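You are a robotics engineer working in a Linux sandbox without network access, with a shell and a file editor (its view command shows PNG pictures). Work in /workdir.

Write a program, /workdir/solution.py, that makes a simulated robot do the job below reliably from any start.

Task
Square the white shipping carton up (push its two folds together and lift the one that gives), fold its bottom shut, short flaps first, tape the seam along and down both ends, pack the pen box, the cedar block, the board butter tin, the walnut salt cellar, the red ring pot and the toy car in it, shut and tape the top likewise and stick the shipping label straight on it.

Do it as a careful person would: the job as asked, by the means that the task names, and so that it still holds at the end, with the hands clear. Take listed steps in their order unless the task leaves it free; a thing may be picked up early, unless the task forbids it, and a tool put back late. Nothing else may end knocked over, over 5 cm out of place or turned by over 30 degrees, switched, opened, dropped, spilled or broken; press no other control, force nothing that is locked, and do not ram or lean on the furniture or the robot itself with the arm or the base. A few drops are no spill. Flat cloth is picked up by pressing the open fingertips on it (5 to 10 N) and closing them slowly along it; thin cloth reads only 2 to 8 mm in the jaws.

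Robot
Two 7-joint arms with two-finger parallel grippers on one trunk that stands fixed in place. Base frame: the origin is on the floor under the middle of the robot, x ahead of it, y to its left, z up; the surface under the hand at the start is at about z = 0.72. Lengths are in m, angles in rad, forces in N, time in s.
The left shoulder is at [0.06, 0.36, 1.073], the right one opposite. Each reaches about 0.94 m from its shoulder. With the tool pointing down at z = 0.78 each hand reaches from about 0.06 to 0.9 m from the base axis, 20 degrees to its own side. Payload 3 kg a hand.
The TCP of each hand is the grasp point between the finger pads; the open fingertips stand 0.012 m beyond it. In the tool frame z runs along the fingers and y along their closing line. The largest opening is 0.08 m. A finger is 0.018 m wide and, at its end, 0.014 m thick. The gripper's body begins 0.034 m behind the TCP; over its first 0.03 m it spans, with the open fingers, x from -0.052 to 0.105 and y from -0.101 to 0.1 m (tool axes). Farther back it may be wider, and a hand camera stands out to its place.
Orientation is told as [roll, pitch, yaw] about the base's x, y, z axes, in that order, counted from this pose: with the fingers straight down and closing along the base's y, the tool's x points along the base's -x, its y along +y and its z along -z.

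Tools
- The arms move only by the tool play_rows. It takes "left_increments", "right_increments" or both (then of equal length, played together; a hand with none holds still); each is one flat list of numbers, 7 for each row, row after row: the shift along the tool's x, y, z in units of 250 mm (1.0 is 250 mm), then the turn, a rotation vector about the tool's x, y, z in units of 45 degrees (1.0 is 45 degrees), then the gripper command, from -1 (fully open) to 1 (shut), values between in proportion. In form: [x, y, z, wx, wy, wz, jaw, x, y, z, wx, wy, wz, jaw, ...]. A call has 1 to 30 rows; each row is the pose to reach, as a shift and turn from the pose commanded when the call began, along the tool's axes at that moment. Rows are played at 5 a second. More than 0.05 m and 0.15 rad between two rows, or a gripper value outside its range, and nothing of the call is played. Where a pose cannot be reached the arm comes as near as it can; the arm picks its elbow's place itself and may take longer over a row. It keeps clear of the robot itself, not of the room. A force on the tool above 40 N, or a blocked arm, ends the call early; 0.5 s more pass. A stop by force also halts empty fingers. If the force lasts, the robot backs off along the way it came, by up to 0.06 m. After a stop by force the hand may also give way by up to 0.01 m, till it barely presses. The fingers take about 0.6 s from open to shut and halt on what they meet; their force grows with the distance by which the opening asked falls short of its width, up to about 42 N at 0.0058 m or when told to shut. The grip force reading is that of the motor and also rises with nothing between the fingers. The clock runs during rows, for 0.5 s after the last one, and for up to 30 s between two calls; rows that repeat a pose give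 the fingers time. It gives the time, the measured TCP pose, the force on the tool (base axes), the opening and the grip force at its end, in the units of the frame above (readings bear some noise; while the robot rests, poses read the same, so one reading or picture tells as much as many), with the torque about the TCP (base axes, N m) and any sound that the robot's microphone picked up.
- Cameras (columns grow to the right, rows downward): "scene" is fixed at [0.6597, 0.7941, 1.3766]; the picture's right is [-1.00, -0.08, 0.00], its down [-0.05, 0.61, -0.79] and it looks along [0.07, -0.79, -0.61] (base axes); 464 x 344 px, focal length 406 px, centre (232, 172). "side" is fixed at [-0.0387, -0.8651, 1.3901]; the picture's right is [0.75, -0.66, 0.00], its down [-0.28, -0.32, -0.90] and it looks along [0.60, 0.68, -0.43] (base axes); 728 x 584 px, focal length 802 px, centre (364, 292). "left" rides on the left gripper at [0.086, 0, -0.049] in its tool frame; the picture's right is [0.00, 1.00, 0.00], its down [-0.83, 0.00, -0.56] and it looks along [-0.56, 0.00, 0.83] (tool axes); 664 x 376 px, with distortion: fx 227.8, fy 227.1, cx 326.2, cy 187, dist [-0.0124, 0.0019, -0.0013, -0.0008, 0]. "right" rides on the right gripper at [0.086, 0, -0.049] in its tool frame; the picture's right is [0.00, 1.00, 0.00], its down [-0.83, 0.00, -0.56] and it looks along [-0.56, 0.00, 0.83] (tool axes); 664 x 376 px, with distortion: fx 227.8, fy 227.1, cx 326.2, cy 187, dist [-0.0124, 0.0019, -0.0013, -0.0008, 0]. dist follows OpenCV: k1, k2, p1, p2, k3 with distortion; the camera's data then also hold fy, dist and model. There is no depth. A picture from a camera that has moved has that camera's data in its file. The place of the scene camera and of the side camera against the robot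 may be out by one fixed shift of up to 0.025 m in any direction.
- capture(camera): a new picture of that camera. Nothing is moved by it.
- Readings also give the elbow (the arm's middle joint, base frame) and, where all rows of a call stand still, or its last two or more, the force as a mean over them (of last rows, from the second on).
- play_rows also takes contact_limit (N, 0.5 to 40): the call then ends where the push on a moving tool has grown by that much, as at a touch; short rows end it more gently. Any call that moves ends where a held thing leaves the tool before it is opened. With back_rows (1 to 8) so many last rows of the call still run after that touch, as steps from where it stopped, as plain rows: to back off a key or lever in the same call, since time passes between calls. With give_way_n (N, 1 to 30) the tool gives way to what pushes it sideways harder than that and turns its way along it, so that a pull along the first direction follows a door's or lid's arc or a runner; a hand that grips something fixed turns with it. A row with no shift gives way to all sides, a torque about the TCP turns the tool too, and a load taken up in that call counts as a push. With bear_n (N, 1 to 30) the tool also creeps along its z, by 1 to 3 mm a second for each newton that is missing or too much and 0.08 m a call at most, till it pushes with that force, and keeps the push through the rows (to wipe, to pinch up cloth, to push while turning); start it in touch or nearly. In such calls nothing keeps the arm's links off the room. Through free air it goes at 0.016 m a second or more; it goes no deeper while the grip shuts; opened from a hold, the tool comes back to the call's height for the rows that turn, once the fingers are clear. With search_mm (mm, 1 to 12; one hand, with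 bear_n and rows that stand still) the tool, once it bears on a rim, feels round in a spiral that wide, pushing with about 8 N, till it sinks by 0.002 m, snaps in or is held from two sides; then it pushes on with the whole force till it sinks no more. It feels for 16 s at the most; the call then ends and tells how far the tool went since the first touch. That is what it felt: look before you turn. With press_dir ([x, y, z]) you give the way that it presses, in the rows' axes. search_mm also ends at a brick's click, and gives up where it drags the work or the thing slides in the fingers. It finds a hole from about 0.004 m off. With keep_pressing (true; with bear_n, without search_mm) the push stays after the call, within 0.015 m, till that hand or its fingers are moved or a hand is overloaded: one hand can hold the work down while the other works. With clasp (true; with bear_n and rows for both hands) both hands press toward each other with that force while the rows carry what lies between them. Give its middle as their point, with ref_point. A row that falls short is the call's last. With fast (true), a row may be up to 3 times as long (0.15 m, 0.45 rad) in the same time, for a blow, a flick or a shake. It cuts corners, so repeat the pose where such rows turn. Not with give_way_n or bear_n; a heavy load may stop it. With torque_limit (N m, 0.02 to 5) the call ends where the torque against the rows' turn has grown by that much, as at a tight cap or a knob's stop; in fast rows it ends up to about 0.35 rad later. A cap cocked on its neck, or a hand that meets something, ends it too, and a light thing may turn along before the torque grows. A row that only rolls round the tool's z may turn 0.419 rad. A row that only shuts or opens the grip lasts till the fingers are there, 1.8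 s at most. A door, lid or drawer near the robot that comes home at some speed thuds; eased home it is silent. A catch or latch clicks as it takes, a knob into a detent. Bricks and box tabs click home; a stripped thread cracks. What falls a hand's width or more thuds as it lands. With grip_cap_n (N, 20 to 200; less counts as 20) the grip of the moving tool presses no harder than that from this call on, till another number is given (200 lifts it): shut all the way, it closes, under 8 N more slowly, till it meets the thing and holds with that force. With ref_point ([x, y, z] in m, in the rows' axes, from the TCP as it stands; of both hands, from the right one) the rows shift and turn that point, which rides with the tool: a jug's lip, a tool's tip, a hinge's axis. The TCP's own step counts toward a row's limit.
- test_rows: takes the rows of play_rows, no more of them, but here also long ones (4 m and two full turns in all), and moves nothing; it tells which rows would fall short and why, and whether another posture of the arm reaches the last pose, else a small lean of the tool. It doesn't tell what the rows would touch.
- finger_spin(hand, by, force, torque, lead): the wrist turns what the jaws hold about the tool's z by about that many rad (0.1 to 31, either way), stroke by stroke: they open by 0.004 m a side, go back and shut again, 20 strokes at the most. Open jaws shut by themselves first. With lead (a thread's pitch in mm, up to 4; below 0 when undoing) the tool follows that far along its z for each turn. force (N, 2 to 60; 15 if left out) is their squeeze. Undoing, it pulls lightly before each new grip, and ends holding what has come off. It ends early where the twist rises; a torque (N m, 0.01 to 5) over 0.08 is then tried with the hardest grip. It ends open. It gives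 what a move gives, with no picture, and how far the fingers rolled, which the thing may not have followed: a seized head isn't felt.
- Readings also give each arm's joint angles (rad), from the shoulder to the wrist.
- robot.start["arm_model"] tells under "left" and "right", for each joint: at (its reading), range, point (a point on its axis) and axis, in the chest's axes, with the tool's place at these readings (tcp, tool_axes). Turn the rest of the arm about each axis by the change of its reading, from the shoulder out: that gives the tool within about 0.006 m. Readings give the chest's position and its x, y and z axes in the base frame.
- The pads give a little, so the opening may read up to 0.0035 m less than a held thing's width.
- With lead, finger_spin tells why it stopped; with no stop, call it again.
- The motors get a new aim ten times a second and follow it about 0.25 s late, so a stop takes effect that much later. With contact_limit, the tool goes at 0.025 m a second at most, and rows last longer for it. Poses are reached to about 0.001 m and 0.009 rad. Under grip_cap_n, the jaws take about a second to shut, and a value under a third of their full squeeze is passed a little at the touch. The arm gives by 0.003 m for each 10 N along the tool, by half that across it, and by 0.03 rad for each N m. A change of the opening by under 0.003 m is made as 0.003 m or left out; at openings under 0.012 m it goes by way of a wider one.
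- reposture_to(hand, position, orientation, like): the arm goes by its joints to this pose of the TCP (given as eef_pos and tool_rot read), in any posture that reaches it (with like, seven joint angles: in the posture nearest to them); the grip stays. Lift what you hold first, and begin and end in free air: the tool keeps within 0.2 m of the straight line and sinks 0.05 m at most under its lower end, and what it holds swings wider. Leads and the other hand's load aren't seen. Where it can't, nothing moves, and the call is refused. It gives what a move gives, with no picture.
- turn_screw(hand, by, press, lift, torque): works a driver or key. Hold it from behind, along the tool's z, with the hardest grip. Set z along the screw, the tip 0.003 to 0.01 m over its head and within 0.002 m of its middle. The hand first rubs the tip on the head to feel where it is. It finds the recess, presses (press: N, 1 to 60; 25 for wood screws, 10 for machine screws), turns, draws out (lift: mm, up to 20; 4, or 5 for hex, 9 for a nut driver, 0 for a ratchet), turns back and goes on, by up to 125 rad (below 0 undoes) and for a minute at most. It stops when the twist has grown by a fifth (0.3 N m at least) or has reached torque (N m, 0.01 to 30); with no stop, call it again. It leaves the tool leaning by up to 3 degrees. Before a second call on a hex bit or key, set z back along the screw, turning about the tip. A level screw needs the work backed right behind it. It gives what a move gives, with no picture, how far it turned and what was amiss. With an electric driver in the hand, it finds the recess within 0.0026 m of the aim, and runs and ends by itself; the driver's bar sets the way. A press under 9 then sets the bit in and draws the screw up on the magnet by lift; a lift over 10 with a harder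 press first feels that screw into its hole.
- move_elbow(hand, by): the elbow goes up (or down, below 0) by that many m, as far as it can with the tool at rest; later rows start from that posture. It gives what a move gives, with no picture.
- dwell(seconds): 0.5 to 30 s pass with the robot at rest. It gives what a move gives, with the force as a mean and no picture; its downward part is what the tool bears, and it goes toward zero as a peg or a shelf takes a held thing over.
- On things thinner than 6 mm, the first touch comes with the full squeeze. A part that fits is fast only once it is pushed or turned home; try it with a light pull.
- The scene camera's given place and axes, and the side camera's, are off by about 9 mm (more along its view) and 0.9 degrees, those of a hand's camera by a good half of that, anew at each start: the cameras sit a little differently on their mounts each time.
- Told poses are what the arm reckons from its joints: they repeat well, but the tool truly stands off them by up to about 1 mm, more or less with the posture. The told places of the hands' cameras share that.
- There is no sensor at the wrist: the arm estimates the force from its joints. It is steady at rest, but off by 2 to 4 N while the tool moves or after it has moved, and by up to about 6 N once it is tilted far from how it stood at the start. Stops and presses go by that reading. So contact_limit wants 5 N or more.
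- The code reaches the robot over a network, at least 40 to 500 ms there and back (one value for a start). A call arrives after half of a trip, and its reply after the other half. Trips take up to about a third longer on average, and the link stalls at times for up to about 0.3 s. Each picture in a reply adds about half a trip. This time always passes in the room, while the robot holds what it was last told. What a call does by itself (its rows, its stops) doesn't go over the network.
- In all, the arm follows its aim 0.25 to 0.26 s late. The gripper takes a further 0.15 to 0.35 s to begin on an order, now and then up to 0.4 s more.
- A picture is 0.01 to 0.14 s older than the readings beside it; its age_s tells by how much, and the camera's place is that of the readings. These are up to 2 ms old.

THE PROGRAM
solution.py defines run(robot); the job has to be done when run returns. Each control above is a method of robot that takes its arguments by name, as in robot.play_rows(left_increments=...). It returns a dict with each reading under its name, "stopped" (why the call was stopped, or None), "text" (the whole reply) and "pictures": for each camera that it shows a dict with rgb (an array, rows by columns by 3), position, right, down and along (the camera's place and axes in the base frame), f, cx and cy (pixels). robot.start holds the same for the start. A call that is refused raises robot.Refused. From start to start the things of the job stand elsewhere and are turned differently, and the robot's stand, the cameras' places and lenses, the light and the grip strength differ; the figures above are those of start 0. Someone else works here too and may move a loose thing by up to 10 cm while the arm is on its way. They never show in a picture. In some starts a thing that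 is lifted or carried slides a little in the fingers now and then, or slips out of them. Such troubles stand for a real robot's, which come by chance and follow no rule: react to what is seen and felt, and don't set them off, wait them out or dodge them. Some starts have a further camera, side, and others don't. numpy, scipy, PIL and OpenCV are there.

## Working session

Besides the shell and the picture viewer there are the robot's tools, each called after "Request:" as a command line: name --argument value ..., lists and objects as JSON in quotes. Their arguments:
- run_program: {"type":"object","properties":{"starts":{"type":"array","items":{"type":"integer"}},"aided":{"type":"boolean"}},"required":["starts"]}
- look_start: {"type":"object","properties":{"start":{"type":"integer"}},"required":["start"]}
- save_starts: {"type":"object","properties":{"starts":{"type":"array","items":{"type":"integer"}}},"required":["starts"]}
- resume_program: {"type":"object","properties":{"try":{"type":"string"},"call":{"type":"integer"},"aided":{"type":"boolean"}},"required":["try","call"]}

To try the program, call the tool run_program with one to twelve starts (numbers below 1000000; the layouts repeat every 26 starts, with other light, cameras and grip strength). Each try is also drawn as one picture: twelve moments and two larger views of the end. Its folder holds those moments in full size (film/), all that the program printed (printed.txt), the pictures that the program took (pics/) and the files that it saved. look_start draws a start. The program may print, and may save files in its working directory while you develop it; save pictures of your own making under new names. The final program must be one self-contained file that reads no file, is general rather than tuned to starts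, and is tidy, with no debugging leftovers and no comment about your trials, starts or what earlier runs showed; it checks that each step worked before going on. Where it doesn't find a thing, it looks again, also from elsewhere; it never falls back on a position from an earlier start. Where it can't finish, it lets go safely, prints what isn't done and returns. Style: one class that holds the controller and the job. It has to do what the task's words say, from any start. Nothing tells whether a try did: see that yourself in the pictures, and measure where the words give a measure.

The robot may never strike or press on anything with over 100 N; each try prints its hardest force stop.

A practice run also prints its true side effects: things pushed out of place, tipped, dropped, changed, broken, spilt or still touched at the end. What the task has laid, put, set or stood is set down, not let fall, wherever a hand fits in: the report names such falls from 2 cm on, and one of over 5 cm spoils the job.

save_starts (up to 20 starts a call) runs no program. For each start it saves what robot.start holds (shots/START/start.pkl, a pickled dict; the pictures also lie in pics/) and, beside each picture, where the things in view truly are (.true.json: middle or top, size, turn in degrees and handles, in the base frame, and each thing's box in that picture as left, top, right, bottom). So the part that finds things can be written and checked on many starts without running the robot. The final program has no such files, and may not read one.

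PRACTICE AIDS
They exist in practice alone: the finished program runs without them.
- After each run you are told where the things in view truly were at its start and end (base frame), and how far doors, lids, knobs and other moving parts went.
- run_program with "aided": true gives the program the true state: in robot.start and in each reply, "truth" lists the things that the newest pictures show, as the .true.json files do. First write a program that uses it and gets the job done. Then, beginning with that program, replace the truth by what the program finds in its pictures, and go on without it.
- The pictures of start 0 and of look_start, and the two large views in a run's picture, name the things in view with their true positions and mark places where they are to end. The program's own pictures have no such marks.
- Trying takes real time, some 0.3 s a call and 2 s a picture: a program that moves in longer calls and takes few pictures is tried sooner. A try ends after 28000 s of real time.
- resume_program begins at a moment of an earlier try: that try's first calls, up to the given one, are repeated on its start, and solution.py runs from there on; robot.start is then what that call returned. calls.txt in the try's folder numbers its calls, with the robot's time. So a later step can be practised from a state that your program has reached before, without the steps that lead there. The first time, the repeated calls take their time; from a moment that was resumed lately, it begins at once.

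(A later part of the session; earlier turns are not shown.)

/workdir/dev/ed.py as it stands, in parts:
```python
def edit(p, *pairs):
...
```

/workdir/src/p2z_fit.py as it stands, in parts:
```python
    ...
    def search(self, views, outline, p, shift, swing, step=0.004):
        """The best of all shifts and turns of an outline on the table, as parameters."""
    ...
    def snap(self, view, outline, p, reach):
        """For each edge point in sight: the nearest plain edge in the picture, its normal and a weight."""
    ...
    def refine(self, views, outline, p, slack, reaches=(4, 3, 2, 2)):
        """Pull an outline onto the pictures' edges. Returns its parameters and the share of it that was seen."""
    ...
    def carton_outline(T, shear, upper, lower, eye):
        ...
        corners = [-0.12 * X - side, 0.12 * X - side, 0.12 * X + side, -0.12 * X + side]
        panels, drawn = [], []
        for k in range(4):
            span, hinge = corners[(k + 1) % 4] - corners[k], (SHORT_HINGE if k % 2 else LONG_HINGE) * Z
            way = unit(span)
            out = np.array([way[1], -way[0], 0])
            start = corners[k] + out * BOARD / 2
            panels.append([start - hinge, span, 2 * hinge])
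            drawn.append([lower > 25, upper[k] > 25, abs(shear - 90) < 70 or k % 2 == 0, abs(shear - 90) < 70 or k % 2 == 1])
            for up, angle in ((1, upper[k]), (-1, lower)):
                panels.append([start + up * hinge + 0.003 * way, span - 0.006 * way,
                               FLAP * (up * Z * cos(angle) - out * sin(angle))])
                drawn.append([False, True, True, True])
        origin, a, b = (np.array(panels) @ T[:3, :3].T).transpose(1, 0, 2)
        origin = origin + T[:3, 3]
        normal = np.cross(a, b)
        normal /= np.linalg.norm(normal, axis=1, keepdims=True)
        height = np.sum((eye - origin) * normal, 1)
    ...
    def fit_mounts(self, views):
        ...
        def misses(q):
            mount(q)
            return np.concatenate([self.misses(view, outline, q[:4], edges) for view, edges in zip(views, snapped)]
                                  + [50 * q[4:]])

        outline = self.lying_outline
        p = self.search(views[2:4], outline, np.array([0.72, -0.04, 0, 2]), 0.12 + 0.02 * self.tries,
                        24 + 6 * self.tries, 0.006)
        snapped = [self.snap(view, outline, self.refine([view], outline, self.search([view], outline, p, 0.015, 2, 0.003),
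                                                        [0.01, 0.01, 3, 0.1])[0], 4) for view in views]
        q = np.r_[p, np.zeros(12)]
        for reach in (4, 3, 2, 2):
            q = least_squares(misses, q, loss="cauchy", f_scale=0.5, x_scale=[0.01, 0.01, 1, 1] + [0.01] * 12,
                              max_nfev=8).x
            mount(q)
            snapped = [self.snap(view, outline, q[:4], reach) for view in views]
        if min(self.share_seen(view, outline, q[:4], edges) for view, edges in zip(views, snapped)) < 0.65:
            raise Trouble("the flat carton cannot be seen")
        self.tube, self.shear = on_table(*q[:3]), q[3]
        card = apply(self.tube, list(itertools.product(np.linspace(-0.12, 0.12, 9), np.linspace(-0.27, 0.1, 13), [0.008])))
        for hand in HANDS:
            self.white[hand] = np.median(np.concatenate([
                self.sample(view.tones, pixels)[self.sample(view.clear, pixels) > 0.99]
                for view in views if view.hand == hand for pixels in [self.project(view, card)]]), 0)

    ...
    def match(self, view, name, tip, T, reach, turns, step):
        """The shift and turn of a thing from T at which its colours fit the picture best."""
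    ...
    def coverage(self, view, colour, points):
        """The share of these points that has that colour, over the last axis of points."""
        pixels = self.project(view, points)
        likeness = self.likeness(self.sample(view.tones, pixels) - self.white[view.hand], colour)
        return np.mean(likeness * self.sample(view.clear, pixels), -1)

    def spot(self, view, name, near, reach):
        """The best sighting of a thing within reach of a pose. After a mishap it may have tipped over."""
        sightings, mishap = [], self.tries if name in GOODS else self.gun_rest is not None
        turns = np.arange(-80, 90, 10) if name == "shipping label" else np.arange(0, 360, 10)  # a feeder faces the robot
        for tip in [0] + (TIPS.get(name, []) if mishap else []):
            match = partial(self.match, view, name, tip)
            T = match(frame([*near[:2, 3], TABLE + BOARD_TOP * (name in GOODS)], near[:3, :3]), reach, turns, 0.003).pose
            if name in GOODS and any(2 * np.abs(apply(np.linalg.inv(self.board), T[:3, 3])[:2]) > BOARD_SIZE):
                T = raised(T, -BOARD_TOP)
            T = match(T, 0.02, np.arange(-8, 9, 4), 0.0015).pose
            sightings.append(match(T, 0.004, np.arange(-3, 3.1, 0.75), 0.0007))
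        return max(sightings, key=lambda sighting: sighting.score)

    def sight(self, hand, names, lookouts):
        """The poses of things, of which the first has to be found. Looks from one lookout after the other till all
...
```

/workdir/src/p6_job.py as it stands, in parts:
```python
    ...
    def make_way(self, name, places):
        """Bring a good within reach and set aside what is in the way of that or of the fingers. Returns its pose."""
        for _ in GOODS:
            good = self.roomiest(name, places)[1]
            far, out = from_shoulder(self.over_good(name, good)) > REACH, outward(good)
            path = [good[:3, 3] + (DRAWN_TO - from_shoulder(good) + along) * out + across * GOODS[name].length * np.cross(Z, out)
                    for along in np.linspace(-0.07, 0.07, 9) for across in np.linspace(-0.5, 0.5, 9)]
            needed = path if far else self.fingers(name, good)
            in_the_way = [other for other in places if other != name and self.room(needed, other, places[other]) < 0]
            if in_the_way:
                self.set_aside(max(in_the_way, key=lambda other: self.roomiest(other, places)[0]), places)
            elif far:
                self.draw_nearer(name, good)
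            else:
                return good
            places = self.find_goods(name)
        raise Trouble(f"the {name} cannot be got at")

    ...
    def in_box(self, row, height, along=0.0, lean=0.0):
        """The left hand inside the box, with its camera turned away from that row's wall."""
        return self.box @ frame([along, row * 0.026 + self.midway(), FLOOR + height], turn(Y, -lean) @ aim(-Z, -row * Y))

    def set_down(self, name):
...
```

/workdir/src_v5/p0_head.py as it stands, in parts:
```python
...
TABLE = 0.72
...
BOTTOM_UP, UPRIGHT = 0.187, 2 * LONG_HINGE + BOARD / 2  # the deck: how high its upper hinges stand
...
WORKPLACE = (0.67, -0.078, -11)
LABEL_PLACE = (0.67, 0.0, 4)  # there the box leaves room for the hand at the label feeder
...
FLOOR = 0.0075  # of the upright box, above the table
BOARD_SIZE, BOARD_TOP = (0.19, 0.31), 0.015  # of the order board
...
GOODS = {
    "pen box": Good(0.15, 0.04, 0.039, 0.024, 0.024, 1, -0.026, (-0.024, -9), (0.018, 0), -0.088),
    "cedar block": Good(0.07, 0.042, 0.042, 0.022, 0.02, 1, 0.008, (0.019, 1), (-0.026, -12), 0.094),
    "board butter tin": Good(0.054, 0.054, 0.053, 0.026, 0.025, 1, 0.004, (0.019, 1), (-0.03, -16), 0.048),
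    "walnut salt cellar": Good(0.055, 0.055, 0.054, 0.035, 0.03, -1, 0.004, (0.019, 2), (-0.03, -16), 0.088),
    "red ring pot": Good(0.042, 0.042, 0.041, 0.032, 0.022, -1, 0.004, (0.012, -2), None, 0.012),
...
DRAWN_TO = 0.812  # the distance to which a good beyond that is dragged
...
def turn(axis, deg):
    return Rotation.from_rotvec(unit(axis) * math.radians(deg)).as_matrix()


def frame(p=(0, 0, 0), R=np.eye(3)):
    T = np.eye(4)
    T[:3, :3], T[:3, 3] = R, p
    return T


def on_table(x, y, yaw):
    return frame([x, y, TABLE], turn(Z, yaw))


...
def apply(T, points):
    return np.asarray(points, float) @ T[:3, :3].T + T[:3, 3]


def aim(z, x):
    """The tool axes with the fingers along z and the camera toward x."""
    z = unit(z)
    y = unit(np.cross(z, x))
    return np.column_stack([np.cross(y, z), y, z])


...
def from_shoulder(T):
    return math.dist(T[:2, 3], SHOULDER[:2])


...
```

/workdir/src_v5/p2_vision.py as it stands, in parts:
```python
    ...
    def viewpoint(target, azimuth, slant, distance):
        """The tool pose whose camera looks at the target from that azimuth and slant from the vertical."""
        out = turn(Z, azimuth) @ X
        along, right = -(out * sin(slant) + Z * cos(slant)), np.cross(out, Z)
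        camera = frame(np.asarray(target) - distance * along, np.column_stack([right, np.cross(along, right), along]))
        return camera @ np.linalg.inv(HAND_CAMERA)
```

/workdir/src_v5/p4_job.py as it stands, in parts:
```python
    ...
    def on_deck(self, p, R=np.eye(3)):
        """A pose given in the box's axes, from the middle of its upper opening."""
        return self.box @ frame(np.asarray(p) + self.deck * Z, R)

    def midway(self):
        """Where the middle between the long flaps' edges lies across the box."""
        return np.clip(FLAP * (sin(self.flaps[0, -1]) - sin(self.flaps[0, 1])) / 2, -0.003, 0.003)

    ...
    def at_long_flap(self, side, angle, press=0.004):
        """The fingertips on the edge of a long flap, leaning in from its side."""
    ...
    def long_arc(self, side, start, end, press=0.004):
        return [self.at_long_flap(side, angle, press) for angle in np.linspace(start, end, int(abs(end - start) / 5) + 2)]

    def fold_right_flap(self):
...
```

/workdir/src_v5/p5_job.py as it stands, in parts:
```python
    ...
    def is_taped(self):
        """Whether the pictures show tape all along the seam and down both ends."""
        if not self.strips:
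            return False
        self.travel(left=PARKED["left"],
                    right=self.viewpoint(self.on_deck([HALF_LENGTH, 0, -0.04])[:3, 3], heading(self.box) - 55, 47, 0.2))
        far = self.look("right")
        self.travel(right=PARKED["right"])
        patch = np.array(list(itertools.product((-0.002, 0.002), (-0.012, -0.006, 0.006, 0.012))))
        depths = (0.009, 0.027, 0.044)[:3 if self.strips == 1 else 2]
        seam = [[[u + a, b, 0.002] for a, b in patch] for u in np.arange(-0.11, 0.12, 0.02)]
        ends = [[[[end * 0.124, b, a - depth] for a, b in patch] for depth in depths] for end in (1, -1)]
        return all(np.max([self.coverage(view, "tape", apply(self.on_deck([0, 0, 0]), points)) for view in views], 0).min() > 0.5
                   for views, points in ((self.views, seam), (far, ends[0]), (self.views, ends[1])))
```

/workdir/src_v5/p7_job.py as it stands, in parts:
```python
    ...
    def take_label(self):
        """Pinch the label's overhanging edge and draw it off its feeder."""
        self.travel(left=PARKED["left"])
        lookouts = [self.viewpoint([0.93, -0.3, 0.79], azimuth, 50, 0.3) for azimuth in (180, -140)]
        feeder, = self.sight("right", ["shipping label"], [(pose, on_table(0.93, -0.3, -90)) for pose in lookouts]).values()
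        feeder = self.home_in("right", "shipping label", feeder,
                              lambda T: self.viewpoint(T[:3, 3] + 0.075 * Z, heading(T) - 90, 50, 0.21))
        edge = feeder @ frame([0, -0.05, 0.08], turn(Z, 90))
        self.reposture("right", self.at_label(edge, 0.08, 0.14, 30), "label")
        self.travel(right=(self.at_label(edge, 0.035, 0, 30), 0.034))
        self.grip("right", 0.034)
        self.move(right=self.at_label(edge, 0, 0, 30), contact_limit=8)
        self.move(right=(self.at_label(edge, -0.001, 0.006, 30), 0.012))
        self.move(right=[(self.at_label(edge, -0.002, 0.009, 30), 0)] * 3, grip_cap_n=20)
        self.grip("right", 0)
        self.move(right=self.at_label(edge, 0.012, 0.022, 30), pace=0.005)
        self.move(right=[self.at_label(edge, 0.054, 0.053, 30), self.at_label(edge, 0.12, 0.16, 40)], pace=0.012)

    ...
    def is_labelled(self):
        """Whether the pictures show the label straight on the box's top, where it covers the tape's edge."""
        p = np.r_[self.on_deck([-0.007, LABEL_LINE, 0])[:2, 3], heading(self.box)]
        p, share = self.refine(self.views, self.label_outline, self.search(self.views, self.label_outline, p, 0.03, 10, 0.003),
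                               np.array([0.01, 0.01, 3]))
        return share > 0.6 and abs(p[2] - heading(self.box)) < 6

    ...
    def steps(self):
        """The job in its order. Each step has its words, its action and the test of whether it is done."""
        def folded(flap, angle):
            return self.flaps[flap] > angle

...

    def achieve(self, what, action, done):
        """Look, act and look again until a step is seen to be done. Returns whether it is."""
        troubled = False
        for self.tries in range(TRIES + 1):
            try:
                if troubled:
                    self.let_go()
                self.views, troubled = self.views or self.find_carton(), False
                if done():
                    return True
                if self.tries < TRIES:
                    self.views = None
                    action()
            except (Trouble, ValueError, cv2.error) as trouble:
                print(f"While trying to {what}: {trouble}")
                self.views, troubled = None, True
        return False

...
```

```bash
cd /workdir && python3 - <<'E'
import sys; sys.path.insert(0,'dev')
from ed import edit
edit("p2z_fit.py",
('''            drawn.append([lower > 25, upper[k] > 25, abs(shear - 90) < 70 or k % 2 == 0, abs(shear - 90) < 70 or k % 2 == 1])
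''','''            is_open = abs(shear - 90) < 70
            drawn.append([lower > 25, upper[k] > 25, is_open or k % 2 == 0, is_open or k % 2 == 1])
'''),
('''        snapped = [self.snap(view, outline, self.refine([view], outline, self.search([view], outline, p, 0.015, 2, 0.003),
                                                        [0.01, 0.01, 3, 0.1])[0], 4) for view in views]
''','''        snapped = []
        for view in views:
            rough = self.search([view], outline, p, 0.015, 2, 0.003)
            snapped.append(self.snap(view, outline, self.refine([view], outline, rough, [0.01, 0.01, 3, 0.1])[0], 4))
'''),
('''        card = apply(self.tube, list(itertools.product(np.linspace(-0.12, 0.12, 9), np.linspace(-0.27, 0.1, 13), [0.008])))
''','''        grid = itertools.product(np.linspace(-0.12, 0.12, 9), np.linspace(-0.27, 0.1, 13), [0.008])
        card = apply(self.tube, list(grid))
'''),
('''        turns = np.arange(-80, 90, 10) if name == "shipping label" else np.arange(0, 360, 10)  # a feeder faces the robot
''','''        turns = range(-80, 90, 10) if name == "shipping label" else range(0, 360, 10)  # a feeder faces the robot
        start = frame([*near[:2, 3], TABLE + BOARD_TOP * (name in GOODS)], near[:3, :3])
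'''),
('''            T = match(frame([*near[:2, 3], TABLE + BOARD_TOP * (name in GOODS)], near[:3, :3]), reach, turns, 0.003).pose
''','''            T = match(start, reach, turns, 0.003).pose
'''))
edit("p4_job.py",
('''        return [self.at_long_flap(side, angle, press) for angle in np.linspace(start, end, int(abs(end - start) / 5) + 2)]
''','''        angles = np.linspace(start, end, int(abs(end - start) / 5) + 2)
        return [self.at_long_flap(side, angle, press) for angle in angles]
'''))
edit("p5_job.py",
('''        return all(np.max([self.coverage(view, "tape", apply(self.on_deck([0, 0, 0]), points)) for view in views], 0).min() > 0.5
''','''        deck = self.on_deck([0, 0, 0])
        return all(np.max([self.coverage(view, "tape", apply(deck, points)) for view in views], 0).min() > 0.5
'''))
edit("p6_job.py",
('''            path = [good[:3, 3] + (DRAWN_TO - from_shoulder(good) + along) * out + across * GOODS[name].length * np.cross(Z, out)
''','''            drawn = good[:3, 3] + (DRAWN_TO - from_shoulder(good)) * out
            path = [drawn + along * out + across * GOODS[name].length * np.cross(Z, out)
'''),
('''        return self.box @ frame([along, row * 0.026 + self.midway(), FLOOR + height], turn(Y, -lean) @ aim(-Z, -row * Y))
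''','''        R = turn(Y, -lean) @ aim(-Z, -row * Y)
        return self.box @ frame([along, row * 0.026 + self.midway(), FLOOR + height], R)
'''))
edit("p7_job.py",
('''        lookouts = [self.viewpoint([0.93, -0.3, 0.79], azimuth, 50, 0.3) for azimuth in (180, -140)]
        feeder, = self.sight("right", ["shipping label"], [(pose, on_table(0.93, -0.3, -90)) for pose in lookouts]).values()
''','''        area = on_table(0.93, -0.3, -90)
        lookouts = [(self.viewpoint(area[:3, 3] + 0.07 * Z, azimuth, 50, 0.3), area) for azimuth in (180, -140)]
        feeder, = self.sight("right", ["shipping label"], lookouts).values()
'''),
('''        p, share = self.refine(self.views, self.label_outline, self.search(self.views, self.label_outline, p, 0.03, 10, 0.003),
                               np.array([0.01, 0.01, 3]))
''','''        p = self.search(self.views, self.label_outline, p, 0.03, 10, 0.003)
        p, share = self.refine(self.views, self.label_outline, p, np.array([0.01, 0.01, 3]))
'''),
(('''        def folded(flap, angle):''','''    def achieve('''),'''        def folding(words, action, flap, angle):
            return words, action, lambda: self.flaps[flap] > angle

        def placing(words, place):
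            return words, partial(self.place_box, place), partial(self.stands_at, place)

        def packing(name):
            return f"pack the {name}", partial(self.pack, name), lambda: name in self.packed

        def shutting(face):
            return [folding(f"fold the {face}'s first short flap", partial(self.fold_short_flap, 1), (1, 0), 57),
                    folding(f"fold the {face}'s other short flap", partial(self.fold_short_flap, -1), (-1, 0), 57),
                    placing(f"set the box right for taping the {face}", WORKPLACE),
                    folding(f"fold the {face}'s first long flap", self.fold_right_flap, (0, -1), 30),
                    folding(f"fold the {face}'s other long flap", self.fold_left_flap, (0, 1), 30),
                    (f"tape the {face}", self.tape, self.is_taped),
                    (f"put the tape gun back after the {face}", self.restore_gun, lambda: self.gun_rest is None)]

        return [("push the carton's folds together", self.push_folds, lambda: self.shear > 7),
                ("square the carton up", self.break_creases, lambda: self.shear > 60),
                ("stand it on end", self.stand_up, lambda: self.box is not None),
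                *shutting("bottom"),
                ("turn the box over", self.turn_over, lambda: self.deck == UPRIGHT),
                *map(packing, GOODS),
                *shutting("top"),
                placing("set the box right for the label", LABEL_PLACE),
                ("stick the label on", self.label, self.is_labelled),
                ("wipe the label down", self.wipe_label, lambda: self.wiped)]

'''))
E
awk 'length>120 {print FILENAME":"FNR": "$0}' src/p*.py; python3 build.py && sed -n 1,60p dev/fake.py && timeout 500 python3 dev/fake.py 2>&1 | tail -5
```

```text
"""kinematic dry run of the whole job"""
import sys, glob, numpy as np, math
sys.path.insert(0, '/workdir/dev')
import kin
src = "".join(open(f).read() for f in sorted(glob.glob("/workdir/src/p[0-8]*.py")))
M = {}; exec(compile(src, "job", "exec"), M); globals().update({k: v for k, v in M.items() if not k.startswith("__")})
class Fake(CartonPacker):
    def __init__(s):
        s.q = {h: kin.ARM[h].at.copy() for h in HANDS}; s.aimed = {h: kin.ARM[h].fk(s.q[h]) for h in HANDS}
        super().__init__(SimpleNamespace(start={})); s.verbose = True; s.bad = 0
    def pose(s, h): return s.aimed[h]
    def force(s, h): return np.zeros(3)
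    def gap(s, h): return max(s.opening[h], getattr(s, "waist", .022) if h == "left" else .022)
    def give(s, h, p=None):
        w = " ".join(s.where())
        if "push_folds" in w: return SIDE[h] * .005 * Y
        if "straddle" in w: return .005 * Z
        if "close_clasp" in w: return -.005 * s.aimed[h][:3, 2]
        if "tape_far" in w: return .005 * X
        if "tape_seam" in w: return .0036 * Z if (np.linalg.inv(s.on_deck([0,0,0])) @ s.aimed[h] @ s.roller)[2,3] < .011 else 0 * Z
        return -.002 * X
    def where(s):
        import traceback
        return [f"{f.name}:{f.lineno}" for f in traceback.extract_stack() if f.filename == "job" and f.name not in ("attempt", "move", "travel", "run", "achieve", "roll")]
    def play(s, rows, **o):
        s.sounds += "rip"
        for h, path in rows.items():
            A = kin.ARM[h]; worst = 0; mm = 9
            for T, g in path:
                s.q[h], (d, a) = A.ik(T, s.q[h], it=30); w = d + .1 * a
                m = min((s.q[h] - A.lo).min(), (A.hi - s.q[h]).min())
                if w > worst: worst, wq, wp = w, s.q[h].round(2), T[:3, 3].round(3)
                if m < mm: mm, mq = m, s.q[h].round(2)
                s.aimed[h], s.opening[h] = T, g
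            if worst > .002:
                s.bad += 1; print("SHORT", h, round(worst, 3), wp, wq, s.where())
            elif s.verbose and (mm < .1 or mq[3] < .6): print("tight", h, mq, s.where())
    def reposture(s, h, T, p):
        s.q[h], (d, a) = kin.ARM[h].ik(T, POSTURES[p][h]); s.aimed[h] = T
        if d + .1 * a > .002: print("REPOSTURE SHORT", h, d, a, s.where())
    def capture(s, h): return None
    places = {'pen box': (.929, .218, -93), 'cedar block': (.759, .184, -97), 'board butter tin': (.85, .271, -94), 'walnut salt cellar': (.844, .177, -94), 'red ring pot': (.765, .278, -94), 'toy car': (.687, .233, -90),
              'order board': (.8,.22,-90), 'tape gun': (.737, -.467, 0), 'shipping label': (.924, -.32, -90)}
    def spot(s, v, name, *a):
        if name in GOODS: s.waist = GOODS[name].waist
        p = s.places[name]
        if name in GOODS and GOODS[name].length == GOODS[name].width: p = (*p[:2], heading(a[0]))
        return Sighting(1, raised(on_table(*p), .015 * (name in GOODS)), 0)
    def pick(s, n, g): s.waist = GOODS[n].waist; s.held = n; print('  pick', n, round(heading(g)), 'lean', round(math.degrees(math.acos(-s.over_good(n, g)[2, 2])), 1)); return super().pick(n, g)
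    def put_down(s, h, rest, *a):
        if h == 'left': s.places = {**s.places, s.held: (*rest[:2, 3], -90)}; print("aside", s.held, rest[:3, 3])
        return super().put_down(h, rest, *a)
    def draw_nearer(s, n, g): super().draw_nearer(n, g); print('  drag', n); s.places = {**s.places, n: (*(g[:2, 3] + (DRAWN_TO - from_shoulder(g)) * outward(g)[:2]), s.places[n][2])}
    def fit_mounts(s, v): s.tube = on_table(.74, -.035, 0); s.shear = 2
    def see_box(s, *a): pass
    see_tube = see_box
    def coverage(s, *a): return np.ones(3)
    def is_labelled(s): return s.tries > 0
    def achieve(s, what, *a): print("==", what); return super().achieve(what, *a)
if __name__ == "__main__":
== put the tape gun back after the top
== set the box right for the label
== stick the label on
== wipe the label down
The job is done.
```

Request:
run_program --starts '[78,79,80,81,82,83,84,85,86,87,88,89]' --aided true

```text
start 78: the program ran to its end; ended at 1206 s after 582 calls; force stops 0; side effects: none; picture: runs/078_start78/film.png
truly, at the start (base frame, m): white shipping carton middle [0.688, -0.039, 0.722], turned -82.0 degrees; pen box middle [0.887, 0.225, 0.747], turned -89.0 degrees; white shipping carton inside top [0.644, -0.045, 0.808], turned -82.0 degrees; cedar block middle [0.72, 0.181, 0.746], turned -93.0 degrees; board butter tin middle [0.805, 0.273, 0.748], turned -90.0 degrees; walnut salt cellar middle [0.805, 0.179, 0.753], turned -90.0 degrees; red ring pot middle [0.72, 0.275, 0.752], turned -90.0 degrees; toy car middle [0.645, 0.225, 0.752], turned -86.0 degrees; shipping label middle [0.928, -0.304, 0.795], turned -91.0 degrees; white shipping carton back bottom flap middle [0.619, -0.22, 0.732], turned to 0.0 degrees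 (shut 90.0, open 0.0); white shipping carton right bottom flap middle [0.628, -0.255, 0.725], turned to -0.0 degrees (shut 90.0, open 0.0); white shipping carton back wall middle [0.712, -0.207, 0.732], turned to 178.0 degrees (shut 90.0, open 0.0); white shipping carton front bottom flap middle [0.595, -0.052, 0.722], turned to 0.0 degrees (shut 90.0, open 0.0); white shipping carton left bottom flap middle [0.594, -0.017, 0.729], turned to 0.0 degrees (shut 90.0, open 0.0); order board middle [0.765, 0.225, 0.727], turned -90.0 degrees; white shipping carton right wall middle [0.717, -0.242, 0.725], turned to 2.0 degrees (shut 90.0, open 0.0)
truly, at the end (base frame, m): white shipping carton middle [0.677, -0.085, 0.772], turned -175.0 degrees; pen box middle [0.59, -0.012, 0.739], turned -68.0 degrees; white shipping carton inside top [0.669, 0.002, 0.728], turned -175.0 degrees; cedar block middle [0.763, 0.054, 0.738], turned -84.0 degrees; board butter tin middle [0.713, 0.036, 0.74], turned -87.0 degrees; walnut salt cellar middle [0.757, -0.019, 0.746], turned -75.0 degrees; red ring pot middle [0.682, -0.028, 0.741], turned -85.0 degrees; toy car middle [0.638, 0.027, 0.743], turned -85.0 degrees; shipping label middle [0.658, 0.044, 0.825], turned -85.0 degrees; white shipping carton back top flap middle [0.664, 0.045, 0.823], turned to 90.1 degrees (shut 90.0, open 0.0); white shipping carton back wall middle [0.66, 0.088, 0.772], turned to 90.2 degrees (shut 90.0, open 0.0); white shipping carton right top flap middle [0.59, -0.005, 0.819], turned to 89.9 degrees (shut 90.0, open 0.0); white shipping carton right wall middle [0.547, -0.009, 0.772], turned to 89.8 degrees (shut 90.0, open 0.0); red tape gun middle [0.755, -0.466, 0.749], turned 4.0 degrees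; order board middle [0.765, 0.225, 0.727], turned -90.0 degrees; white shipping carton left top flap middle [0.747, 0.009, 0.819], turned to 89.9 degrees (shut 90.0, open 0.0)
truly, parts that move: white shipping carton back bottom flap turns from 90 (shut) to 0 (open) degrees: 0 at the start, -0.5 to 90.3 on the way, 90 at the end; white shipping carton right bottom flap turns from 90 (shut) to 0 (open) degrees: -0 at the start, -0 to 124.4 on the way, 89.7 at the end; white shipping carton back wall turns from 90 (shut) to 0 (open) degrees: 178 at the start, 45.1 to 178 on the way, 90.2 at the end; white shipping carton front bottom flap turns from 90 (shut) to 0 (open) degrees: 0 at the start, -2.2 to 90.3 on the way, 90 at the end; white shipping carton left bottom flap turns from 90 (shut) to 0 (open) degrees: 0 at the start, -0.2 to 123.4 on the way, 89.7 at the end; white shipping carton right wall turns from 90 (shut) to 0 (open) degrees: 2 at the start, 2 to 134.9 on the way, 89.8 at the end; white shipping carton left wall turns from 90 (shut) to 0 (open) degrees: 2 at the start, 2 to 91.4 on the way, 89.8 at the end; white shipping carton left top flap turns from 90 (shut) to 0 (open) degrees: 0 at the start, -1.3 to 122.4 on the way, 89.9 at the end
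The job is done.
== end call=582 t=1205 real=1932

start 79: the program ran to its end; ended at 1170 s after 620 calls; force stops 0; side effects: none; picture: runs/078_start79/film.png
truly, at the start (base frame, m): white shipping carton middle [0.728, -0.021, 0.722], turned -104.0 degrees; pen box middle [0.925, 0.224, 0.747], turned -89.0 degrees; white shipping carton inside top [0.685, -0.01, 0.808], turned -104.0 degrees; cedar block middle [0.758, 0.182, 0.746], turned -93.0 degrees; board butter tin middle [0.844, 0.273, 0.748], turned -90.0 degrees; walnut salt cellar middle [0.843, 0.179, 0.753], turned -90.0 degrees; red ring pot middle [0.759, 0.276, 0.752], turned -90.0 degrees; toy car middle [0.683, 0.226, 0.752], turned -86.0 degrees; shipping label middle [0.925, -0.286, 0.795], turned -102.0 degrees; white shipping carton back bottom flap middle [0.596, -0.163, 0.732], turned to 0.0 degrees (shut 90.0, open 0.0); white shipping carton right bottom flap middle [0.591, -0.198, 0.725], turned to -0.0 degrees (shut 90.0, open 0.0); white shipping carton back wall middle [0.687, -0.186, 0.732], turned to 178.0 degrees (shut 90.0, open 0.0); white shipping carton front bottom flap middle [0.637, 0.002, 0.722], turned to 0.0 degrees (shut 90.0, open 0.0); order board middle [0.803, 0.225, 0.727], turned -90.0 degrees; white shipping carton back top flap middle [0.778, -0.209, 0.732], turned to 0.0 degrees (shut 90.0, open 0.0); white shipping carton left bottom flap middle [0.65, 0.035, 0.729], turned to 0.0 degrees (shut 90.0, open 0.0)
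truly, at the end (base frame, m): white shipping carton middle [0.677, -0.086, 0.772], turned -175.0 degrees; pen box middle [0.585, -0.012, 0.739], turned -73.0 degrees; white shipping carton inside top [0.669, 0.001, 0.728], turned -175.0 degrees; cedar block middle [0.764, 0.044, 0.738], turned -85.0 degrees; board butter tin middle [0.717, 0.032, 0.74], turned -94.0 degrees; walnut salt cellar middle [0.758, -0.022, 0.746], turned -94.0 degrees; red ring pot middle [0.683, -0.028, 0.741], turned -86.0 degrees; toy car middle [0.64, 0.026, 0.743], turned -85.0 degrees; shipping label middle [0.659, 0.04, 0.825], turned -85.0 degrees; white shipping carton back top flap middle [0.665, 0.044, 0.823], turned to 90.2 degrees (shut 90.0, open 0.0); white shipping carton back wall middle [0.661, 0.087, 0.772], turned to 90.2 degrees (shut 90.0, open 0.0); white shipping carton right top flap middle [0.591, -0.006, 0.819], turned to 89.9 degrees (shut 90.0, open 0.0); white shipping carton right wall middle [0.548, -0.01, 0.772], turned to 89.8 degrees (shut 90.0, open 0.0); red tape gun middle [0.765, -0.48, 0.749], turned -8.0 degrees; white shipping carton front top flap middle [0.673, -0.043, 0.823], turned to 90.1 degrees (shut 90.0, open 0.0); white shipping carton left top flap middle [0.747, 0.007, 0.819], turned to 89.9 degrees (shut 90.0, open 0.0)
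truly, parts that move: white shipping carton back bottom flap turns from 90 (shut) to 0 (open) degrees: 0 at the start, -0.4 to 90.3 on the way, 90 at the end; white shipping carton right bottom flap turns from 90 (shut) to 0 (open) degrees: -0 at the start, -0 to 125.3 on the way, 89.7 at the end; white shipping carton back wall turns from 90 (shut) to 0 (open) degrees: 178 at the start, 45.1 to 178 on the way, 90.2 at the end; white shipping carton front bottom flap turns from 90 (shut) to 0 (open) degrees: 0 at the start, -1.9 to 90.3 on the way, 90 at the end; white shipping carton back top flap turns from 90 (shut) to 0 (open) degrees: 0 at the start, 0 to 90.3 on the way, 90.2 at the end; white shipping carton left bottom flap turns from 90 (shut) to 0 (open) degrees: 0 at the start, 0 to 124.1 on the way, 89.7 at the end; white shipping carton left wall turns from 90 (shut) to 0 (open) degrees: 2 at the start, 2 to 91.9 on the way, 89.8 at the end; white shipping carton right wall turns from 90 (shut) to 0 (open) degrees: 2 at the start, 2 to 134.9 on the way, 89.8 at the end
The job is done.
== end call=620 t=1170 real=1845

start 80: the program ran to its end; ended at 1307 s after 579 calls; force stops 0; side effects: none; picture: runs/078_start80/film.png
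truly, at the start (base frame, m): white shipping carton middle [0.719, -0.033, 0.722], turned -90.0 degrees; pen box middle [0.887, 0.225, 0.747], turned -89.0 degrees; white shipping carton inside top [0.674, -0.033, 0.808], turned -90.0 degrees; cedar block middle [0.72, 0.181, 0.746], turned -93.0 degrees; board butter tin middle [0.805, 0.273, 0.748], turned -90.0 degrees; walnut salt cellar middle [0.805, 0.179, 0.753], turned -90.0 degrees; red ring pot middle [0.72, 0.275, 0.752], turned -90.0 degrees; toy car middle [0.645, 0.225, 0.752], turned -86.0 degrees; shipping label middle [0.941, -0.307, 0.795], turned -88.0 degrees; white shipping carton back bottom flap middle [0.625, -0.203, 0.732], turned to 0.0 degrees (shut 90.0, open 0.0); white shipping carton right bottom flap middle [0.629, -0.238, 0.725], turned to -0.0 degrees (shut 90.0, open 0.0); white shipping carton front bottom flap middle [0.625, -0.033, 0.722], turned to 0.0 degrees (shut 90.0, open 0.0); white shipping carton back wall middle [0.719, -0.202, 0.732], turned to 178.0 degrees (shut 90.0, open 0.0); white shipping carton left bottom flap middle [0.629, 0.002, 0.729], turned to 0.0 degrees (shut 90.0, open 0.0); white shipping carton right wall middle [0.719, -0.238, 0.725], turned to 2.0 degrees (shut 90.0, open 0.0); white shipping carton left wall middle [0.719, 0.003, 0.729], turned to 2.0 degrees (shut 90.0, open 0.0)
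truly, at the end (base frame, m): white shipping carton middle [0.677, -0.086, 0.772], turned -176.0 degrees; pen box middle [0.586, -0.012, 0.739], turned -73.0 degrees; white shipping carton inside top [0.67, 0.0, 0.728], turned -176.0 degrees; cedar block middle [0.764, 0.042, 0.738], turned -83.0 degrees; board butter tin middle [0.717, 0.033, 0.74], turned -82.0 degrees; walnut salt cellar middle [0.759, -0.024, 0.746], turned -88.0 degrees; red ring pot middle [0.683, -0.029, 0.741], turned -86.0 degrees; toy car middle [0.641, 0.025, 0.743], turned -85.0 degrees; shipping label middle [0.662, 0.043, 0.825], turned -85.0 degrees; white shipping carton back top flap middle [0.666, 0.044, 0.823], turned to 90.1 degrees (shut 90.0, open 0.0); white shipping carton back wall middle [0.663, 0.087, 0.772], turned to 90.1 degrees (shut 90.0, open 0.0); white shipping carton right top flap middle [0.591, -0.006, 0.819], turned to 89.9 degrees (shut 90.0, open 0.0); white shipping carton right wall middle [0.548, -0.009, 0.772], turned to 89.9 degrees (shut 90.0, open 0.0); order board middle [0.765, 0.225, 0.727], turned -90.0 degrees; white shipping carton front top flap middle [0.673, -0.043, 0.823], turned to 90.1 degrees (shut 90.0, open 0.0); white shipping carton left top flap middle [0.748, 0.006, 0.819], turned to 89.9 degrees (shut 90.0, open 0.0)
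truly, parts that move: white shipping carton back bottom flap turns from 90 (shut) to 0 (open) degrees: 0 at the start, -0.5 to 90.3 on the way, 90 at the end; white shipping carton right bottom flap turns from 90 (shut) to 0 (open) degrees: -0 at the start, -0 to 123.5 on the way, 89.7 at the end; white shipping carton front bottom flap turns from 90 (shut) to 0 (open) degrees: 0 at the start, -2 to 90.3 on the way, 90 at the end; white shipping carton back wall turns from 90 (shut) to 0 (open) degrees: 178 at the start, 45 to 178 on the way, 90.1 at the end; white shipping carton left bottom flap turns from 90 (shut) to 0 (open) degrees: 0 at the start, -0.2 to 123.6 on the way, 89.7 at the end; white shipping carton right wall turns from 90 (shut) to 0 (open) degrees: 2 at the start, 2 to 135 on the way, 89.9 at the end; white shipping carton left wall turns from 90 (shut) to 0 (open) degrees: 2 at the start, 2 to 91.9 on the way, 89.9 at the end; white shipping carton right top flap turns from 90 (shut) to 0 (open) degrees: -0 at the start, -0 to 121.6 on the way, 89.9 at the end
The job is done.
== end call=579 t=1307 real=2008

start 81: the program ran to its end; ended at 1234 s after 659 calls; force stops 0; side effects: none; picture: runs/078_start81/film.png
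truly, at the start (base frame, m): white shipping carton middle [0.686, -0.066, 0.722], turned -79.0 degrees; pen box middle [0.908, 0.206, 0.747], turned -97.0 degrees; white shipping carton inside top [0.642, -0.074, 0.808], turned -79.0 degrees; cedar block middle [0.736, 0.185, 0.746], turned -101.0 degrees; board butter tin middle [0.833, 0.265, 0.748], turned -98.0 degrees; walnut salt cellar middle [0.82, 0.172, 0.753], turned -98.0 degrees; red ring pot middle [0.749, 0.278, 0.752], turned -98.0 degrees; toy car middle [0.668, 0.239, 0.752], turned -94.0 degrees; shipping label middle [0.952, -0.303, 0.795], turned -85.0 degrees; white shipping carton back bottom flap middle [0.625, -0.25, 0.732], turned to 0.0 degrees (shut 90.0, open 0.0); white shipping carton right bottom flap middle [0.635, -0.284, 0.725], turned to -0.0 degrees (shut 90.0, open 0.0); white shipping carton front bottom flap middle [0.594, -0.083, 0.722], turned to 0.0 degrees (shut 90.0, open 0.0); white shipping carton back wall middle [0.717, -0.233, 0.732], turned to 178.0 degrees (shut 90.0, open 0.0); white shipping carton left bottom flap middle [0.591, -0.048, 0.729], turned to 0.0 degrees (shut 90.0, open 0.0); white shipping carton right wall middle [0.724, -0.267, 0.725], turned to 2.0 degrees (shut 90.0, open 0.0); white shipping carton left wall middle [0.68, -0.031, 0.729], turned to 2.0 degrees (shut 90.0, open 0.0)
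truly, at the end (base frame, m): white shipping carton middle [0.677, -0.087, 0.772], turned -175.0 degrees; pen box middle [0.59, -0.014, 0.739], turned -70.0 degrees; white shipping carton inside top [0.67, 0.0, 0.728], turned -175.0 degrees; cedar block middle [0.759, 0.052, 0.738], turned -74.0 degrees; board butter tin middle [0.715, 0.032, 0.74], turned -98.0 degrees; walnut salt cellar middle [0.758, -0.023, 0.746], turned -95.0 degrees; red ring pot middle [0.683, -0.028, 0.741], turned -93.0 degrees; toy car middle [0.638, 0.031, 0.743], turned -86.0 degrees; shipping label middle [0.663, 0.041, 0.825], turned -85.0 degrees; white shipping carton back top flap middle [0.667, 0.043, 0.823], turned to 90.2 degrees (shut 90.0, open 0.0); white shipping carton back wall middle [0.663, 0.086, 0.772], turned to 90.2 degrees (shut 90.0, open 0.0); white shipping carton right top flap middle [0.592, -0.007, 0.819], turned to 89.9 degrees (shut 90.0, open 0.0); white shipping carton right wall middle [0.549, -0.01, 0.772], turned to 89.8 degrees (shut 90.0, open 0.0); red tape gun middle [0.76, -0.465, 0.749], turned 6.0 degrees; white shipping carton front top flap middle [0.674, -0.044, 0.823], turned to 90.1 degrees (shut 90.0, open 0.0); order board middle [0.787, 0.223, 0.727], turned -98.0 degrees
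truly, parts that move: white shipping carton back bottom flap turns from 90 (shut) to 0 (open) degrees: 0 at the start, -0.2 to 90.3 on the way, 90 at the end; white shipping carton right bottom flap turns from 90 (shut) to 0 (open) degrees: -0 at the start, -0 to 124.9 on the way, 89.7 at the end; white shipping carton front bottom flap turns from 90 (shut) to 0 (open) degrees: 0 at the start, -2.3 to 90.3 on the way, 90 at the end; white shipping carton back wall turns from 90 (shut) to 0 (open) degrees: 178 at the start, 45.1 to 178 on the way, 90.2 at the end; white shipping carton left bottom flap turns from 90 (shut) to 0 (open) degrees: 0 at the start, -0.4 to 123.8 on the way, 89.7 at the end; white shipping carton right wall turns from 90 (shut) to 0 (open) degrees: 2 at the start, 2 to 134.9 on the way, 89.8 at the end; white shipping carton left wall turns from 90 (shut) to 0 (open) degrees: 2 at the start, 2 to 90.7 on the way, 89.8 at the end; white shipping carton left top flap turns from 90 (shut) to 0 (open) degrees: 0 at the start, -1.7 to 123.5 on the way, 89.9 at the end
HEARD 439 pack the toy car thud
While trying to pack the toy car: stopped in row 11 (left hand): the held thing left the tool; the commanded pose is now the measured one
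-- 16 pack the toy car: 2 tries, call 481
The job is done.
== end call=659 t=1234 real=1915

start 82: the program ran to its end; ended at 1273 s after 573 calls; force stops 0; side effects: none; picture: runs/078_start82/film.png
truly, at the start (base frame, m): white shipping carton middle [0.721, -0.053, 0.722], turned -92.0 degrees; pen box middle [0.887, 0.225, 0.747], turned -89.0 degrees; white shipping carton inside top [0.677, -0.051, 0.808], turned -92.0 degrees; cedar block middle [0.72, 0.181, 0.746], turned -93.0 degrees; board butter tin middle [0.805, 0.273, 0.748], turned -90.0 degrees; walnut salt cellar middle [0.805, 0.179, 0.753], turned -90.0 degrees; red ring pot middle [0.72, 0.275, 0.752], turned -90.0 degrees; toy car middle [0.645, 0.225, 0.752], turned -86.0 degrees; shipping label middle [0.951, -0.301, 0.795], turned -86.0 degrees; white shipping carton back bottom flap middle [0.62, -0.219, 0.732], turned to 0.0 degrees (shut 90.0, open 0.0); white shipping carton right bottom flap middle [0.623, -0.254, 0.725], turned to -0.0 degrees (shut 90.0, open 0.0); white shipping carton back wall middle [0.714, -0.223, 0.732], turned to 178.0 degrees (shut 90.0, open 0.0); white shipping carton front bottom flap middle [0.628, -0.049, 0.722], turned to 0.0 degrees (shut 90.0, open 0.0); white shipping carton back top flap middle [0.808, -0.227, 0.732], turned to 0.0 degrees (shut 90.0, open 0.0); white shipping carton left bottom flap middle [0.633, -0.014, 0.729], turned to 0.0 degrees (shut 90.0, open 0.0); white shipping carton left wall middle [0.723, -0.018, 0.729], turned to 2.0 degrees (shut 90.0, open 0.0)
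truly, at the end (base frame, m): white shipping carton middle [0.677, -0.085, 0.772], turned -174.0 degrees; pen box middle [0.582, -0.015, 0.739], turned -73.0 degrees; white shipping carton inside top [0.668, 0.001, 0.728], turned -174.0 degrees; cedar block middle [0.761, 0.047, 0.738], turned -83.0 degrees; board butter tin middle [0.714, 0.034, 0.74], turned -84.0 degrees; walnut salt cellar middle [0.756, -0.019, 0.746], turned -75.0 degrees; red ring pot middle [0.68, -0.028, 0.741], turned -84.0 degrees; toy car middle [0.636, 0.021, 0.743], turned -84.0 degrees; shipping label middle [0.658, 0.044, 0.825], turned -83.0 degrees; white shipping carton back top flap middle [0.662, 0.044, 0.823], turned to 90.2 degrees (shut 90.0, open 0.0); white shipping carton back wall middle [0.658, 0.087, 0.772], turned to 90.2 degrees (shut 90.0, open 0.0); white shipping carton right top flap middle [0.589, -0.007, 0.819], turned to 89.9 degrees (shut 90.0, open 0.0); white shipping carton right wall middle [0.546, -0.012, 0.772], turned to 89.8 degrees (shut 90.0, open 0.0); order board middle [0.765, 0.225, 0.727], turned -90.0 degrees; white shipping carton left top flap middle [0.745, 0.009, 0.819], turned to 89.9 degrees (shut 90.0, open 0.0); white shipping carton front top flap middle [0.672, -0.042, 0.823], turned to 90.2 degrees (shut 90.0, open 0.0)
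truly, parts that move: white shipping carton back bottom flap turns from 90 (shut) to 0 (open) degrees: 0 at the start, -0.8 to 90.3 on the way, 90 at the end; white shipping carton right bottom flap turns from 90 (shut) to 0 (open) degrees: -0 at the start, -0 to 123.4 on the way, 89.7 at the end; white shipping carton back wall turns from 90 (shut) to 0 (open) degrees: 178 at the start, 45.3 to 178 on the way, 90.2 at the end; white shipping carton front bottom flap turns from 90 (shut) to 0 (open) degrees: 0 at the start, -2 to 90.3 on the way, 90 at the end; white shipping carton back top flap turns from 90 (shut) to 0 (open) degrees: 0 at the start, 0 to 90.3 on the way, 90.2 at the end; white shipping carton left bottom flap turns from 90 (shut) to 0 (open) degrees: 0 at the start, -0.1 to 124 on the way, 89.7 at the end; white shipping carton left wall turns from 90 (shut) to 0 (open) degrees: 2 at the start, 2 to 91.2 on the way, 89.8 at the end; white shipping carton right wall turns from 90 (shut) to 0 (open) degrees: 2 at the start, 2 to 134.7 on the way, 89.8 at the end
The job is done.
== end call=573 t=1273 real=1943

start 83: the program ran to its end; ended at 1265 s after 655 calls; force stops 0; side effects: none; picture: runs/078_start83/film.png
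truly, at the start (base frame, m): white shipping carton middle [0.683, -0.055, 0.722], turned -77.0 degrees; pen box middle [0.929, 0.218, 0.747], turned -93.0 degrees; white shipping carton inside top [0.639, -0.066, 0.808], turned -77.0 degrees; cedar block middle [0.759, 0.184, 0.746], turned -97.0 degrees; board butter tin middle [0.85, 0.271, 0.748], turned -94.0 degrees; walnut salt cellar middle [0.844, 0.177, 0.753], turned -94.0 degrees; red ring pot middle [0.765, 0.278, 0.752], turned -94.0 degrees; toy car middle [0.687, 0.233, 0.752], turned -90.0 degrees; shipping label middle [0.933, -0.254, 0.795], turned -111.0 degrees; white shipping carton back bottom flap middle [0.63, -0.242, 0.732], turned to 0.0 degrees (shut 90.0, open 0.0); white shipping carton back wall middle [0.721, -0.221, 0.732], turned to 178.0 degrees (shut 90.0, open 0.0); white shipping carton back top flap middle [0.812, -0.2, 0.732], turned to 0.0 degrees (shut 90.0, open 0.0); white shipping carton front bottom flap middle [0.591, -0.077, 0.722], turned to 0.0 degrees (shut 90.0, open 0.0); white shipping carton left bottom flap middle [0.587, -0.042, 0.729], turned to 0.0 degrees (shut 90.0, open 0.0); red tape gun middle [0.774, -0.461, 0.749], turned 5.0 degrees; white shipping carton left wall middle [0.675, -0.021, 0.729], turned to 2.0 degrees (shut 90.0, open 0.0)
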